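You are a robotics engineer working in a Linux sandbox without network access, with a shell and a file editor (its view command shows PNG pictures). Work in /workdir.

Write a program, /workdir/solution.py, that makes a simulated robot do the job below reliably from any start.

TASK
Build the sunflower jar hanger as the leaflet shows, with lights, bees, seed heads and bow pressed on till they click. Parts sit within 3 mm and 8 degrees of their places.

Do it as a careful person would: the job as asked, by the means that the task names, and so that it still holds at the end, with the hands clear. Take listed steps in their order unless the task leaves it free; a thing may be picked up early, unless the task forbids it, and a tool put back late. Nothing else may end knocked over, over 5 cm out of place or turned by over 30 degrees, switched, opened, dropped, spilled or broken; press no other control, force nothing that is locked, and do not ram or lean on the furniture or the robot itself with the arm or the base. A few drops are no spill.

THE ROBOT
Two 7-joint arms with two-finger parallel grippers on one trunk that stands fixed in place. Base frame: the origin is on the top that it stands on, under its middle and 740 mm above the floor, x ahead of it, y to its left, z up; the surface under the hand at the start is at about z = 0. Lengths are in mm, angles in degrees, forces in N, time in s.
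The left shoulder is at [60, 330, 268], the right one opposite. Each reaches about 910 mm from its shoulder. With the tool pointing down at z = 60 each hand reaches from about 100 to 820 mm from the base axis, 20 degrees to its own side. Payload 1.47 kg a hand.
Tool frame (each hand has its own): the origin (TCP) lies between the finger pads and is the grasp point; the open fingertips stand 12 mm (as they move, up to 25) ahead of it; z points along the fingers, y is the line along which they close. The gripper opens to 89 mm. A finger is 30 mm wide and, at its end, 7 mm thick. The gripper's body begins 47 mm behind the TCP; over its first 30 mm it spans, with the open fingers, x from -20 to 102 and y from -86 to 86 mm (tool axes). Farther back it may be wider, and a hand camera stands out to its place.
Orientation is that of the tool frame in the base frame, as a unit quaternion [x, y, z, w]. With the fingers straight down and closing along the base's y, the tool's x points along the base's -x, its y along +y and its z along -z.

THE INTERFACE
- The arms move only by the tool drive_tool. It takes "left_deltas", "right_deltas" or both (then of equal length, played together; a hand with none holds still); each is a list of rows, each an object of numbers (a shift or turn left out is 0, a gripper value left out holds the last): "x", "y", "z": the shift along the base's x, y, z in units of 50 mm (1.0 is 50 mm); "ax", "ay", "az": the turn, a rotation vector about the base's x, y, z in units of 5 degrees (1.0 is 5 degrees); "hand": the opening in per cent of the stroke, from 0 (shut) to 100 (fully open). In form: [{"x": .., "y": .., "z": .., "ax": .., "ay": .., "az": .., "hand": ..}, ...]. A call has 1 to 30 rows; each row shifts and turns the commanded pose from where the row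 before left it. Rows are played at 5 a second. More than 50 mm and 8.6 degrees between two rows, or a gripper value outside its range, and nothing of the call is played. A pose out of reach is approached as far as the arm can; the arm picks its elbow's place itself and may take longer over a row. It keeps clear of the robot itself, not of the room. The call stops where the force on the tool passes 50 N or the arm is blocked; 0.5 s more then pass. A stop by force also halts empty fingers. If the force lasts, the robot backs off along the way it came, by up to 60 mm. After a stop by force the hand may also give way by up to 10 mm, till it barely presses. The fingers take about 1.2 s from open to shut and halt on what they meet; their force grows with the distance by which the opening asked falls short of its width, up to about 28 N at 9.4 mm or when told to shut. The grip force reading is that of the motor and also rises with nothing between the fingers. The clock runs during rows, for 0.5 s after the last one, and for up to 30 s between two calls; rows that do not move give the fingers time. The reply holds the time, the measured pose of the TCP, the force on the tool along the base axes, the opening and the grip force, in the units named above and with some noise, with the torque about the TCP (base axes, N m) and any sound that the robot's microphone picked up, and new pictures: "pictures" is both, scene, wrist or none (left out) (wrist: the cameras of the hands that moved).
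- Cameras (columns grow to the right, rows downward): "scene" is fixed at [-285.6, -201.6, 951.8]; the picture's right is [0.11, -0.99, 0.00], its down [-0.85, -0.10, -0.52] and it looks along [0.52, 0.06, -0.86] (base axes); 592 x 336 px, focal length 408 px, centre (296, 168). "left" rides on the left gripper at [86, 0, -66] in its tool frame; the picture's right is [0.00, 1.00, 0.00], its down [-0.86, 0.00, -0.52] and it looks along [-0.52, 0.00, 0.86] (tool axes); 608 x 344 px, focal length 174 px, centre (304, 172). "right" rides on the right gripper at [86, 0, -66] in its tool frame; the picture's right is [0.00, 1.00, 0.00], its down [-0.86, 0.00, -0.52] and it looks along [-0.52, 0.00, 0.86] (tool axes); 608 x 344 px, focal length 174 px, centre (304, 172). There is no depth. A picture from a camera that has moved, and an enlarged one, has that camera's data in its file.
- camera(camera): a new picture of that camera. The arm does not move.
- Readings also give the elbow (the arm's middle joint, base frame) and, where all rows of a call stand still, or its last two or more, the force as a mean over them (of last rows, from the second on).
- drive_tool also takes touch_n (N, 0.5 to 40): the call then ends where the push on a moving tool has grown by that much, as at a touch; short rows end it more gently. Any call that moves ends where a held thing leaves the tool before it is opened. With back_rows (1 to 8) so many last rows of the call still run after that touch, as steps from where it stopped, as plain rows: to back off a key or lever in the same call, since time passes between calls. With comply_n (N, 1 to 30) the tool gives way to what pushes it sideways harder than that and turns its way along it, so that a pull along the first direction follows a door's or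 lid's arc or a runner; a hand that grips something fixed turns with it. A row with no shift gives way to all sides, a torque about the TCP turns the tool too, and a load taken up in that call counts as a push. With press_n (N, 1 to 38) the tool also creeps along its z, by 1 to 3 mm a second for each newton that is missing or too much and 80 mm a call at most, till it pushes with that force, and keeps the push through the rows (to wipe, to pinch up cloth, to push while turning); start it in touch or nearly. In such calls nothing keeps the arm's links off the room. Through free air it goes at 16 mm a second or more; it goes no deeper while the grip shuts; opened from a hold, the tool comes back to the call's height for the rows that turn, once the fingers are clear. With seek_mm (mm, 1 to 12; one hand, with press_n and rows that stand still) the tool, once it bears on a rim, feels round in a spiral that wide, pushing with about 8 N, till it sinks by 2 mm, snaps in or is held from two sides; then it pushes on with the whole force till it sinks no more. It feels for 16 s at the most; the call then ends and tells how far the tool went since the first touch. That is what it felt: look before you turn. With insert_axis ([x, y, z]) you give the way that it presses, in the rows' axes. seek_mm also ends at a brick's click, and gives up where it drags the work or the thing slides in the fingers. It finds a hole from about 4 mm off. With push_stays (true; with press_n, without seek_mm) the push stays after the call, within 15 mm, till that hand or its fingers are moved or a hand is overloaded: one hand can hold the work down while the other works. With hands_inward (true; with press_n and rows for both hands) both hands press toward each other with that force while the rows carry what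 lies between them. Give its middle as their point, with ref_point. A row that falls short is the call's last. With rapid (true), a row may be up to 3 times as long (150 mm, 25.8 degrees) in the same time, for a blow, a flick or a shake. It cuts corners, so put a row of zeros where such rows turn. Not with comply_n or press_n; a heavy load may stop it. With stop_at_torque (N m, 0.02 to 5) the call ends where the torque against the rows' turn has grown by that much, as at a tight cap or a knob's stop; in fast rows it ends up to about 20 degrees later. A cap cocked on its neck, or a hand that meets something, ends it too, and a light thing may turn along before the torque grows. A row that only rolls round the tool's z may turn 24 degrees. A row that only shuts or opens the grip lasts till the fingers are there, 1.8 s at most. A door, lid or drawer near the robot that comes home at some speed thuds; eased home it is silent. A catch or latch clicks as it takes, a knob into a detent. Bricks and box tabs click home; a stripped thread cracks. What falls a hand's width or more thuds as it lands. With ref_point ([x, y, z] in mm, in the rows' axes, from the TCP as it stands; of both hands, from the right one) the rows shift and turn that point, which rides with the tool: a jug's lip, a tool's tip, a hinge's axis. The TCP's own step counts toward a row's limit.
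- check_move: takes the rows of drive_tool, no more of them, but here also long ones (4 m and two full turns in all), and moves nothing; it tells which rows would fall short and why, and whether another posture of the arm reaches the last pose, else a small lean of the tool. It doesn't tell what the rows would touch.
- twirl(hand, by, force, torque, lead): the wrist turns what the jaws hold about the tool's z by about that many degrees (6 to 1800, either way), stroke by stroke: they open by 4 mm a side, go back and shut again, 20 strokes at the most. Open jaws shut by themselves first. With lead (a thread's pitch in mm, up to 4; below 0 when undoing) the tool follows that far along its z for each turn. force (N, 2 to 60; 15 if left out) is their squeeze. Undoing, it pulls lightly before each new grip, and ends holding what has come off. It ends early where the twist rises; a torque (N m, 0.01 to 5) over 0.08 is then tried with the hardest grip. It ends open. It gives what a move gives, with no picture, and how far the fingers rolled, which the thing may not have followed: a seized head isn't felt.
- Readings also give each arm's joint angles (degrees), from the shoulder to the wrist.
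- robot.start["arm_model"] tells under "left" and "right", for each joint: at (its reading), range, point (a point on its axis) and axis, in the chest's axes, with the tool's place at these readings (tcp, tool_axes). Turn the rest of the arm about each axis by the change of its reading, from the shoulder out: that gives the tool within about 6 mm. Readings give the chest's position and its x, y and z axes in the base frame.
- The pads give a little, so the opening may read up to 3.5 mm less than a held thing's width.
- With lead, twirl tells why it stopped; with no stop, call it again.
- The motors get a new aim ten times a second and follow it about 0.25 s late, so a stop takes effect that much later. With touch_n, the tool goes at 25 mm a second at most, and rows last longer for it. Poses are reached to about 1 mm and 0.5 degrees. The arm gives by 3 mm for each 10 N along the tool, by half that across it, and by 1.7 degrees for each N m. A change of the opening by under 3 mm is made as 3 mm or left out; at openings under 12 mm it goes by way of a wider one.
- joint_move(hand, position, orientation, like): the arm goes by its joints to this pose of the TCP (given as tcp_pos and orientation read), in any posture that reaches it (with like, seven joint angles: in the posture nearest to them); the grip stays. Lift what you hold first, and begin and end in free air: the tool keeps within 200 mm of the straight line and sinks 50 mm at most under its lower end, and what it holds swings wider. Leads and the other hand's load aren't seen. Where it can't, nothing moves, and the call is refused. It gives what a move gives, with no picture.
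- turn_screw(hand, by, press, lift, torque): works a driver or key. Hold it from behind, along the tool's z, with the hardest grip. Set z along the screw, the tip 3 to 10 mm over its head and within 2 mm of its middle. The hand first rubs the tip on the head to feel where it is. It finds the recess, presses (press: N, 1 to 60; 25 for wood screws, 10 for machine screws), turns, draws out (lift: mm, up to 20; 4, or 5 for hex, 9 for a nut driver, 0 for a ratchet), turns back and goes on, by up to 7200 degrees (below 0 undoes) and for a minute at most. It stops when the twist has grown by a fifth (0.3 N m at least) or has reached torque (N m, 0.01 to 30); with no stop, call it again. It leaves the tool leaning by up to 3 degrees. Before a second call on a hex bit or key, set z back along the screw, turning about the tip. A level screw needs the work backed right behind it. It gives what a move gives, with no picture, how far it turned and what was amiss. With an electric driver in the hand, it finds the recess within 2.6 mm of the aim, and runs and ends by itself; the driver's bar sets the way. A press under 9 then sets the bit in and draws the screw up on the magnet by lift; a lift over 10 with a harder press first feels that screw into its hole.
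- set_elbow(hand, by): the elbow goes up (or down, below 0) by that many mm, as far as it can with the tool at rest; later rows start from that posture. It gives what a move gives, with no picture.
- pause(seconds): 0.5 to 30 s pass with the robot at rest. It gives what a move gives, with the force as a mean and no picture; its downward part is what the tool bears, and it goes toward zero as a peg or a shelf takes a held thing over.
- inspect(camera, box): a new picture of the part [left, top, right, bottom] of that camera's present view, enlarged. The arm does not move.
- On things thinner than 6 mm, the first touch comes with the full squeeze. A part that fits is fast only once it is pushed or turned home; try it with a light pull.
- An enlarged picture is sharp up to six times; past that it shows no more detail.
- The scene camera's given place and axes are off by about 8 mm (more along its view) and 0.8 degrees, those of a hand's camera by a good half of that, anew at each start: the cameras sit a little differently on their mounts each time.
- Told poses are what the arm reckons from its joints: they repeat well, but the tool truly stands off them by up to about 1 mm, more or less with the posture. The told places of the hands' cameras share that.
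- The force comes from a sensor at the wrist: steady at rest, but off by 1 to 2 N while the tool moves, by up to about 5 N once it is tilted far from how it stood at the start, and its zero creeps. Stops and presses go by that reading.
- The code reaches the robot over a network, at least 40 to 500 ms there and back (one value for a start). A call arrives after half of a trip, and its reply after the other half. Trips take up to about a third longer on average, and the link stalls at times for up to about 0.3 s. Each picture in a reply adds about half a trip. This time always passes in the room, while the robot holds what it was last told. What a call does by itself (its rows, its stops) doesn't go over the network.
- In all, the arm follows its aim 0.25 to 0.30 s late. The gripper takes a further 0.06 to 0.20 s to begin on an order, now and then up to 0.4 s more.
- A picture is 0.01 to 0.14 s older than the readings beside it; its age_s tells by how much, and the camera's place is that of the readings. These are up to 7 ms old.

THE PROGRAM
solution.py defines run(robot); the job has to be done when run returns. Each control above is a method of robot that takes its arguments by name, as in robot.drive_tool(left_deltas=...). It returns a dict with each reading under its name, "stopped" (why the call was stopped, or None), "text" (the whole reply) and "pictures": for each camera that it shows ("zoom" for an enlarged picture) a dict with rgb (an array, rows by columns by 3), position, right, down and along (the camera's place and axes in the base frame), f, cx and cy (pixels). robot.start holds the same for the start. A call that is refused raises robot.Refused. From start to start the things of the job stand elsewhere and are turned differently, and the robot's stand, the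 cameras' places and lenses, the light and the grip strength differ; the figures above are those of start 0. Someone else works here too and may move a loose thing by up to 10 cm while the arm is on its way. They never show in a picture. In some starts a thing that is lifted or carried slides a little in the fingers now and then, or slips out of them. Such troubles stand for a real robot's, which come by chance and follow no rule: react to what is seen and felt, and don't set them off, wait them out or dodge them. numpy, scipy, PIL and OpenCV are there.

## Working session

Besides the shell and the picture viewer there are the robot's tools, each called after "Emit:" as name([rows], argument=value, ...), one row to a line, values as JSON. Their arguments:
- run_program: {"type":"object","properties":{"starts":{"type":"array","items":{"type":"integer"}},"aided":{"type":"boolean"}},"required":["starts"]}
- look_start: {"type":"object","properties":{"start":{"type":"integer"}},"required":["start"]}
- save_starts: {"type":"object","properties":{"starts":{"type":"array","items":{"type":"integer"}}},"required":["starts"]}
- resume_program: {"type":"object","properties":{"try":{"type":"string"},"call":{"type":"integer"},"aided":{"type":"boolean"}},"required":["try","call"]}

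Start 0 reads:
t: 0.0
left_tcp_pos: [379.8, 95.7, 297.3]
left_orientation: [0.0, 1.0, 0.0, 0.0]
left_wrist_force: [0.0, 0.0, 0.0]
left_torque: [0.0, 0.0, 0.0]
left_grip_width: 88.8
left_grip_force: 0.0
left_joint angles: [54.5, -16.7, -16.0, 122.0, -4.7, 74.2, -139.6]
left_elbow: [50.8, 368.0, 563.0]
right_tcp_pos: [410.8, -213.4, 298.4]
right_orientation: [0.0, 1.0, 0.0, 0.0]
right_wrist_force: [0.0, 0.0, 0.0]
right_torque: [0.0, 0.0, 0.0]
right_grip_width: 88.8
right_grip_force: 0.0
right_joint angles: [65.0, -28.2, -37.8, 125.8, -17.2, 77.7, -145.5]
right_elbow: [45.9, -436.2, 546.1]
chest position: [0.1, 0.1, 268.0]
chest axes: [[1.0, -0.0002, 0.0], [0.0002, 1.0, 0.0], [0.0, 0.0, 1.0]]
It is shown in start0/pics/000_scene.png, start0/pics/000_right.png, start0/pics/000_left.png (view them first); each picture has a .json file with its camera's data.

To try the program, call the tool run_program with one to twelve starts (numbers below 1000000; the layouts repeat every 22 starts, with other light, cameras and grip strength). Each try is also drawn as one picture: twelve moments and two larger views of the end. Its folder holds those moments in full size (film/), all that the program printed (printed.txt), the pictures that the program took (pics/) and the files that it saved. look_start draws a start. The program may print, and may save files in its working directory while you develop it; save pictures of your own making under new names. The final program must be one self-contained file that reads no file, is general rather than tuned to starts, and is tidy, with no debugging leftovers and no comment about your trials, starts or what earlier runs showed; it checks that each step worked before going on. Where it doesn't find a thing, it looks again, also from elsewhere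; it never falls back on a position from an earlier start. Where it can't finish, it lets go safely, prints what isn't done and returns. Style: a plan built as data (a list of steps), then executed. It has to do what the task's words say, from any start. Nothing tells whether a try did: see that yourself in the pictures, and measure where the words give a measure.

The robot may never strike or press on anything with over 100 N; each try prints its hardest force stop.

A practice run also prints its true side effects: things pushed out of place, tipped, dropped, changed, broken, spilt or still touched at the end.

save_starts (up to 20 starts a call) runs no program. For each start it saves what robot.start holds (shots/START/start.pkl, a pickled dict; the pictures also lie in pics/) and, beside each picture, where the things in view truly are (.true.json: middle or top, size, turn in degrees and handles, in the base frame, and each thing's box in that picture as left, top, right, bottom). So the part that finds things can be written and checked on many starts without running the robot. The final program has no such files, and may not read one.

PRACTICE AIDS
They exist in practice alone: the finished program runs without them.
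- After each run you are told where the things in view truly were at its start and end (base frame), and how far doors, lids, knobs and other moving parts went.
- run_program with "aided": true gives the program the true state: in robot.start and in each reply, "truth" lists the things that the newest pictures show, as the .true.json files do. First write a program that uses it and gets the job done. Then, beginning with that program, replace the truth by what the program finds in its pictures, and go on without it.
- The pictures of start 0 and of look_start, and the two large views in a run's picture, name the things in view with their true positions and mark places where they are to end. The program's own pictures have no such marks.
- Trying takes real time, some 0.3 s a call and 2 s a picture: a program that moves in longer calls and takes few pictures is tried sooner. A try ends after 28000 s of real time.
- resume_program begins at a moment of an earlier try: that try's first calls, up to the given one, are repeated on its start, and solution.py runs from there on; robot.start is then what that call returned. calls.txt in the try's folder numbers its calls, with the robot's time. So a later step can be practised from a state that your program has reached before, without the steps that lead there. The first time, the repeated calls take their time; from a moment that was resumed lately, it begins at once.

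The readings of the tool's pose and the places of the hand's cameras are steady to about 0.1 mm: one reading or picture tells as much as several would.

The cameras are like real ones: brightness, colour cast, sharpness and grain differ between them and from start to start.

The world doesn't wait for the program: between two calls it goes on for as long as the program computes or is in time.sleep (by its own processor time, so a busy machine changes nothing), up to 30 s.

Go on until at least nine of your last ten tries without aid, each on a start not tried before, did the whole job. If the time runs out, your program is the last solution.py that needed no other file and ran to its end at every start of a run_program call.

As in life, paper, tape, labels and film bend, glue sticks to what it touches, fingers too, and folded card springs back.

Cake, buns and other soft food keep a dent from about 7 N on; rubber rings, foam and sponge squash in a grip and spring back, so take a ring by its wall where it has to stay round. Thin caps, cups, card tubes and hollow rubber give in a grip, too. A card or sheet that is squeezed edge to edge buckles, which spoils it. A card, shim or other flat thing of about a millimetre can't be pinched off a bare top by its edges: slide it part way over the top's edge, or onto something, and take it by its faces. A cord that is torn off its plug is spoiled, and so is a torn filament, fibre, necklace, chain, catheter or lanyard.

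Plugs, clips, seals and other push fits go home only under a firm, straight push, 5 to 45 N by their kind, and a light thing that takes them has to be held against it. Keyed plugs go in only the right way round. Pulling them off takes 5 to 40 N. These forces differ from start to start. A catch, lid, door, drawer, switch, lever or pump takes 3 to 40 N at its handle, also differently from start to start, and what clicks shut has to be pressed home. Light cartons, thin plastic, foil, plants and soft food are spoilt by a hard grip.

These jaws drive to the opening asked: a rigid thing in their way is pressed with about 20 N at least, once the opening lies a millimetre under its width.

```bash
cd /workdir; ls -laR . | head -50; cat start0/pics/*.json
```

```text
.:
total 16
drwxr-xr-x  4 agent agent 4096 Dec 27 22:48 .
drwxr-xr-x 22 root  root  4096 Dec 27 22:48 ..
drwxr-xr-x  2 agent agent 4096 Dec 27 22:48 pics
drwxr-xr-x  3 agent agent 4096 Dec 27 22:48 start0

./pics:
total 8
drwxr-xr-x 2 agent agent 4096 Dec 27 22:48 .
drwxr-xr-x 4 agent agent 4096 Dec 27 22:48 ..

./start0:
total 12
drwxr-xr-x 3 agent agent 4096 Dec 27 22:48 .
drwxr-xr-x 4 agent agent 4096 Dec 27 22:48 ..
drwxr-xr-x 2 agent agent 4096 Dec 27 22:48 pics

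./start0/pics:
total 968
drwxr-xr-x 2 agent agent   4096 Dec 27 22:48 .
drwxr-xr-x 3 agent agent   4096 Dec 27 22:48 ..
-rw-r--r-- 1 agent agent    192 Jan  1  1970 000_left.json
-rw-r--r-- 1 agent agent 317951 Jan  1  1970 000_left.png
-rw-r--r-- 1 agent agent    193 Jan  1  1970 000_right.json
-rw-r--r-- 1 agent agent 313172 Jan  1  1970 000_right.png
-rw-r--r-- 1 agent agent    196 Jan  1  1970 000_scene.json
-rw-r--r-- 1 agent agent 334719 Jan  1  1970 000_scene.png
{"position": [293.3, 95.6, 364.3], "right": [0.0019, 1.0, -0.001], "down": [0.8568, -0.0012, 0.5157], "along": [0.5157, -0.0018, -0.8568], "f": 174.2, "cx": 304.0, "cy": 172.0, "age_s": 0.026}{"position": [323.6, -213.6, 364.2], "right": [0.0021, 1.0, -0.0005], "down": [0.8566, -0.0015, 0.516], "along": [0.516, -0.0016, -0.8566], "f": 174.2, "cx": 304.0, "cy": 172.0, "age_s": 0.035}{"position": [-285.6, -201.6, 951.8], "right": [0.1133, -0.9936, 0.0], "down": [-0.8497, -0.0969, -0.5183], "along": [0.515, 0.0587, -0.8552], "f": 408.4, "cx": 296.0, "cy": 168.0, "age_s": 0.109}
```

View /workdir/start0/pics/000_scene.png

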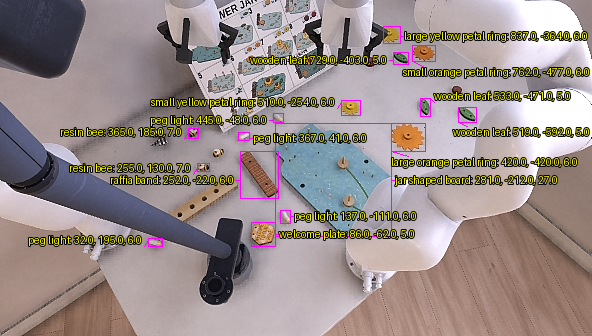

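View /workdir/start0/pics/000_right.png

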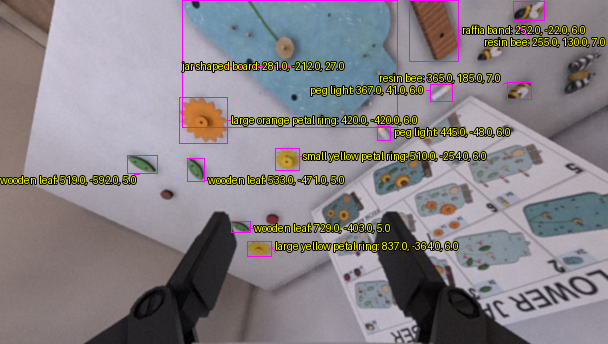

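View /workdir/start0/pics/000_left.png

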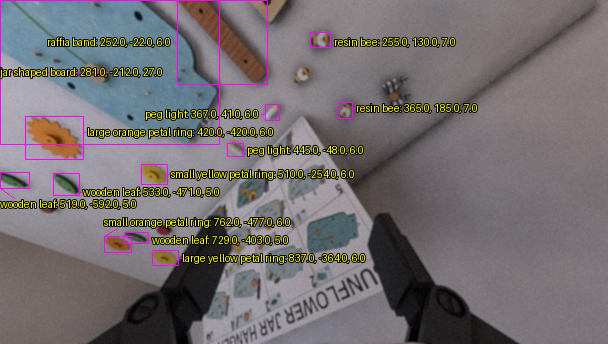

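Emit:
save_starts(starts=[0,1,2,3,4,5,6,7,8,9,10,11,12,13,14,15,16,17,18,19])

```text
shots/0: start.pkl, pics/000_scene.true.json, pics/000_right.true.json, pics/000_left.true.json
shots/1: start.pkl, pics/000_scene.true.json, pics/000_right.true.json, pics/000_left.true.json
shots/2: start.pkl, pics/000_scene.true.json, pics/000_right.true.json, pics/000_left.true.json
shots/3: start.pkl, pics/000_scene.true.json, pics/000_right.true.json, pics/000_left.true.json
shots/4: start.pkl, pics/000_scene.true.json, pics/000_right.true.json, pics/000_left.true.json
shots/5: start.pkl, pics/000_scene.true.json, pics/000_right.true.json, pics/000_left.true.json
shots/6: start.pkl, pics/000_scene.true.json, pics/000_right.true.json, pics/000_left.true.json
shots/7: start.pkl, pics/000_scene.true.json, pics/000_right.true.json, pics/000_left.true.json
shots/8: start.pkl, pics/000_scene.true.json, pics/000_right.true.json, pics/000_left.true.json
shots/9: start.pkl, pics/000_scene.true.json, pics/000_right.true.json, pics/000_left.true.json
shots/10: start.pkl, pics/000_scene.true.json, pics/000_right.true.json, pics/000_left.true.json
shots/11: start.pkl, pics/000_scene.true.json, pics/000_right.true.json, pics/000_left.true.json
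shots/12: start.pkl, pics/000_scene.true.json, pics/000_right.true.json, pics/000_left.true.json
shots/13: start.pkl, pics/000_scene.true.json, pics/000_right.true.json, pics/000_left.true.json
shots/14: start.pkl, pics/000_scene.true.json, pics/000_right.true.json, pics/000_left.true.json
shots/15: start.pkl, pics/000_scene.true.json, pics/000_right.true.json, pics/000_left.true.json
shots/16: start.pkl, pics/000_scene.true.json, pics/000_right.true.json, pics/000_left.true.json
shots/17: start.pkl, pics/000_scene.true.json, pics/000_right.true.json, pics/000_left.true.json
shots/18: start.pkl, pics/000_scene.true.json, pics/000_right.true.json, pics/000_left.true.json
shots/19: start.pkl, pics/000_scene.true.json, pics/000_right.true.json, pics/000_left.true.json
```

```bash
cd /workdir; nproc; free -g; python3 -c "import sys,cv2,numpy,scipy,PIL;print(sys.version,cv2.__version__,numpy.__version__,scipy.__version__,PIL.__version__)"; pip list 2>/dev/null | head -50; which gcc g++ cc
```

```text
2
               total        used        free      shared  buff/cache   available
Mem:               3           0           3           0           0           3
Swap:              0           0           0
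3.13.15 (main, Aug  5 2026, 12:25:43) [GCC 15.3.0] 4.12.0 2.3.5 1.16.1 12.3.0which: no gcc in (/usr/local/sbin:/usr/local/bin:/usr/sbin:/usr/bin:/sbin:/bin)
which: no g++ in (/usr/local/sbin:/usr/local/bin:/usr/sbin:/usr/bin:/sbin:/bin)
which: no cc in (/usr/local/sbin:/usr/local/bin:/usr/sbin:/usr/bin:/sbin:/bin)
```

```bash
cd /workdir; ls -la shots/0 shots/0/pics; cat shots/0/pics/000_scene.true.json; echo; python3 -c "
import pickle
s=pickle.load(open('shots/0/start.pkl','rb'))
for k,v in s.items():
    if k=='pictures':
        for c,p in v.items(): print(c,{a:(b.shape if hasattr(b,'shape') and a=='rgb' else b) for a,b in p.items()})
    else: print(k,':',v)
"
```

```text
shots/0:
total 1828
drwxr-xr-x  3 agent agent    4096 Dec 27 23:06 .
drwxr-xr-x 22 agent agent    4096 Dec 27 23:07 ..
drwxr-xr-x  2 agent agent    4096 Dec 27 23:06 pics
-rw-r--r--  1 agent agent 1856295 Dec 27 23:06 start.pkl

shots/0/pics:
total 944
drwxr-xr-x 2 agent agent   4096 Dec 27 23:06 .
drwxr-xr-x 3 agent agent   4096 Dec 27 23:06 ..
-rw-r--r-- 1 agent agent    192 Jan  1  1970 000_left.json
-rw-r--r-- 1 agent agent 309586 Jan  1  1970 000_left.png
-rw-r--r-- 1 agent agent   2616 Jan  1  1970 000_left.true.json
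-rw-r--r-- 1 agent agent    193 Jan  1  1970 000_right.json
-rw-r--r-- 1 agent agent 302282 Jan  1  1970 000_right.png
-rw-r--r-- 1 agent agent   2591 Jan  1  1970 000_right.true.json
-rw-r--r-- 1 agent agent    196 Jan  1  1970 000_scene.json
-rw-r--r-- 1 agent agent 316662 Jan  1  1970 000_scene.png
-rw-r--r-- 1 agent agent   2712 Jan  1  1970 000_scene.true.json
{"time_s": 0.0, "things": [{"name": "jar shaped board", "centre": [281.0, -212.0, 27.0], "size": [338.0, 210.0, 53.0], "yaw": -131.0, "tilt": 0, "foot_top_z": [0.0, 53.0], "box": [275, 123, 391, 236]}, {"name": "wooden leaf", "centre": [533.0, -471.0, 5.0], "size": [60.0, 26.0, 9.0], "yaw": -169.0, "tilt": 0, "foot_top_z": [0.0, 9.0], "box": [420, 98, 430, 116]}, {"name": "wooden leaf", "centre": [519.0, -592.0, 5.0], "size": [60.0, 26.0, 9.0], "yaw": 46.0, "tilt": 0, "foot_top_z": [0.0, 9.0], "box": [458, 107, 476, 122]}, {"name": "wooden leaf", "centre": [729.0, -403.0, 5.0], "size": [60.0, 26.0, 9.0], "yaw": 49.0, "tilt": 0, "foot_top_z": [0.0, 9.0], "box": [393, 52, 408, 64]}, {"name": "large orange petal ring", "centre": [420.0, -420.0, 6.0], "size": [96.0, 94.0, 12.0], "yaw": 91.0, "tilt": 0, "foot_top_z": [0.0, 12.0], "box": [391, 123, 425, 151]}, {"name": "large yellow petal ring", "centre": [837.0, -364.0, 6.0], "size": [80.0, 78.0, 12.0], "yaw": 106.0, "tilt": 0, "foot_top_z": [0.0, 12.0], "box": [383, 26, 400, 43]}, {"name": "small orange petal ring", "centre": [762.0, -477.0, 6.0], "size": [72.0, 70.0, 12.0], "yaw": -149.0, "tilt": 0, "foot_top_z": [0.0, 12.0], "box": [412, 45, 435, 61]}, {"name": "small yellow petal ring", "centre": [510.0, -254.0, 6.0], "size": [58.0, 57.0, 12.0], "yaw": -154.0, "tilt": 0, "foot_top_z": [0.0, 12.0], "box": [341, 100, 360, 115]}, {"name": "raffia band", "centre":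 [252.0, -22.0, 6.0], "size": [32.0, 150.0, 11.0], "yaw": -49.0, "tilt": 0, "foot_top_z": [0.0, 11.0], "box": [240, 151, 278, 198]}, {"name": "welcome plate", "centre": [86.0, -62.0, 5.0], "size": [61.0, 54.0, 9.0], "yaw": -7.0, "tilt": 0, "foot_top_z": [0.0, 9.0], "box": [251, 222, 275, 246]}, {"name": "peg light", "centre": [137.0, -111.0, 6.0], "size": [13.0, 13.0, 34.0], "yaw": 123.0, "tilt": 89, "foot_top_z": [-2.0, 14.0], "box": [280, 210, 290, 223]}, {"name": "peg light", "centre": [32.0, 195.0, 6.0], "size": [13.0, 13.0, 34.0], "yaw": 167.0, "tilt": 89, "foot_top_z": [-2.0, 14.0], "box": [148, 238, 162, 246]}, {"name": "peg light", "centre": [367.0, 41.0, 6.0], "size": [13.0, 13.0, 34.0], "yaw": 39.0, "tilt": 89, "foot_top_z": [-2.0, 14.0], "box": [238, 132, 249, 140]}, {"name": "peg light", "centre": [445.0, -48.0, 6.0], "size": [13.0, 13.0, 34.0], "yaw": 132.0, "tilt": 89, "foot_top_z": [-2.0, 14.0], "box": [273, 113, 283, 122]}, {"name": "resin bee", "centre": [255.0, 130.0, 7.0], "size": [32.0, 19.0, 15.0], "yaw": -83.0, "tilt": 0, "foot_top_z": [0.0, 15.0], "box": [197, 163, 209, 171]}, {"name": "resin bee", "centre": [365.0, 185.0, 7.0], "size": [32.0, 19.0, 15.0], "yaw": 146.0, "tilt": 0, "foot_top_z": [0.0, 15.0], "box": [188, 128, 198, 138]}]}
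stopped : None
text : t: 0.0
left_tcp_pos: [379.8, 95.7, 297.3]
left_orientation: [0.0, 1.0, 0.0, 0.0]
left_wrist_force: [0.0, 0.0, 0.0]
left_torque: [0.0, 0.0, 0.0]
left_grip_width: 88.8
left_grip_force: 0.0
left_joint angles: [54.5, -16.7, -16.0, 122.0, -4.7, 74.2, -139.6]
left_elbow: [50.8, 368.0, 563.0]
right_tcp_pos: [410.8, -213.4, 298.4]
right_orientation: [0.0, 1.0, 0.0, 0.0]
right_wrist_force: [0.0, 0.0, 0.0]
right_torque: [0.0, 0.0, 0.0]
right_grip_width: 88.8
right_grip_force: 0.0
right_joint angles: [65.0, -28.2, -37.8, 125.8, -17.2, 77.7, -145.5]
right_elbow: [45.9, -436.2, 546.1]
chest position: [0.1, 0.1, 268.0]
chest axes: [[1.0, -0.0002, 0.0], [0.0002, 1.0, 0.0], [0.0, 0.0, 1.0]]
t : 0.0
left_tcp_pos : [379.8, 95.7, 297.3]
left_orientation : [0.0, 1.0, 0.0, 0.0]
left_wrist_force : [0.0, 0.0, 0.0]
left_torque : [0.0, 0.0, 0.0]
left_grip_width : 88.8
left_grip_force : 0.0
left_joint angles : [54.5, -16.7, -16.0, 122.0, -4.7, 74.2, -139.6]
left_elbow : [50.8, 368.0, 563.0]
right_tcp_pos : [410.8, -213.4, 298.4]
right_orientation : [0.0, 1.0, 0.0, 0.0]
right_wrist_force : [0.0, 0.0, 0.0]
right_torque : [0.0, 0.0, 0.0]
right_grip_width : 88.8
right_grip_force : 0.0
right_joint angles : [65.0, -28.2, -37.8, 125.8, -17.2, 77.7, -145.5]
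right_elbow : [45.9, -436.2, 546.1]
chest position : [0.1, 0.1, 268.0]
chest axes : [[1.0, -0.0002, 0.0], [0.0002, 1.0, 0.0], [0.0, 0.0, 1.0]]
scene {'position': array([-285.6, -201.6,  951.8]), 'right': array([ 0.1133, -0.9936,  0.    ]), 'down': array([-0.8497, -0.0969, -0.5183]), 'along': array([ 0.515 ,  0.0587, -0.8552]), 'f': 408.4, 'cx': 296.0, 'cy': 168.0, 'age_s': 0.109, 'rgb': (336, 592, 3)}
right {'position': array([ 323.6, -213.6,  364.2]), 'right': array([ 2.1e-03,  1.0e+00, -5.0e-04]), 'down': array([ 0.8566, -0.0015,  0.516 ]), 'along': array([ 0.516 , -0.0016, -0.8566]), 'f': 174.2, 'cx': 304.0, 'cy': 172.0, 'age_s': 0.035, 'rgb': (344, 608, 3)}
left {'position': array([293.3,  95.6, 364.3]), 'right': array([ 0.0019,  1.    , -0.001 ]), 'down': array([ 0.8568, -0.0012,  0.5157]), 'along': array([ 0.5157, -0.0018, -0.8568]), 'f': 174.2, 'cx': 304.0, 'cy': 172.0, 'age_s': 0.026, 'rgb': (344, 608, 3)}
arm_model : {'left': {'at': [54.53, -16.74, -16.01, 121.99, -4.71, 74.17, -139.56], 'range': [[-175.0, 175.0], [-116.0, 118.0], [-175.0, 175.0], [-3.0, 181.0], [-175.0, 175.0], [-95.0, 178.0], [-175.0, 175.0]], 'point': [[60.0, 330.0, 0.0], [60.0, 330.0, 0.0], [11.0, 398.7, 280.6], [50.9, 367.8, 295.2], [321.8, 145.1, 276.1], [321.8, 145.1, 276.1], [379.6, 95.8, 179.1]], 'axis': [[0.0, 0.0, -1.0], [0.8144, 0.5803, 0.0], [0.1671, -0.2345, -0.9576], [0.6295, 0.7729, -0.0794], [-0.7321, 0.6243, 0.2726], [0.6488, 0.761, -0.0004], [0.0001, 0.0004, 1.0]], 'slides': [False, False, False, False, False, False, False], 'tcp': [379.6, 95.7, 29.3], 'tool_axes': [[-1.0, 0.0001, 0.0001], [0.0001, 1.0, -0.0004], [-0.0001, -0.0004, -1.0]]}, 'right': {'at': [65.02, -28.15, -37.75, 125.77, -17.21, 77.72, -145.53], 'range': [[-175.0, 175.0], [-116.0, 118.0], [-175.0, 175.0], [-3.0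, 181.0], [-175.0, 175.0], [-95.0, 178.0], [-175.0, 175.0]], 'point': [[60.0, -330.0, 0.0], [60.0, -330.0, 0.0], [1.6, -455.3, 258.4], [46.2, -435.7, 278.0], [348.1, -256.3, 277.5], [348.1, -256.3, 277.5], [410.8, -213.3, 180.5]], 'axis': [[0.0, 0.0, 1.0], [-0.9065, 0.4223, 0.0], [-0.1992, -0.4277, 0.8817], [-0.4888, 0.8232, 0.2889], [0.8056, 0.553, -0.2127], [-0.5659, 0.8244, -0.0002], [0.0002, -0.0001, -1.0]], 'slides': [False, False, False, False, False, False, False], 'tcp': [410.8, -213.3, 30.7], 'tool_axes': [[-1.0, 0.0001, -0.0002], [0.0001, 1.0, -0.0001], [0.0002, -0.0001, -1.0]]}}
```

Emit:
save_starts(starts=[20,21])

```text
shots/20: start.pkl, pics/000_scene.true.json, pics/000_right.true.json, pics/000_left.true.json
shots/21: start.pkl, pics/000_scene.true.json, pics/000_right.true.json, pics/000_left.true.json
```

```bash
cd /workdir; mkdir -p dev v; cat > dev/mont.py <<'E'
import sys,cv2,numpy as np
def mont(ims,cols,scale=1):
    h=max(i.shape[0] for i in ims); w=max(i.shape[1] for i in ims)
    rows=(len(ims)+cols-1)//cols
    M=np.zeros((rows*h,cols*w,3),np.uint8)
    for k,i in enumerate(ims):
        M[k//cols*h:k//cols*h+i.shape[0],k%cols*w:k%cols*w+i.shape[1]]=i
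    if scale!=1: M=cv2.resize(M,None,fx=scale,fy=scale,interpolation=cv2.INTER_CUBIC if scale>1 else cv2.INTER_AREA)
    return M
if __name__=='__main__':
    out,cols,scale=sys.argv[1],int(sys.argv[2]),float(sys.argv[3])
    ims=[]
    for f in sys.argv[4:]:
        i=cv2.imread(f); cv2.putText(i,f[-34:],(3,12),0,0.4,(0,0,255),1); ims.append(i)
    cv2.imwrite(out,mont(ims,cols,scale))
E
python3 dev/mont.py v/a.png 3 1 shots/{0..11}/pics/000_scene.png; python3 dev/mont.py v/b.png 3 1 shots/{12..21}/pics/000_scene.png; python3 dev/mont.py v/c.png 1 3 shots/0/pics/000_scene.png
```

```text
(no output)
```

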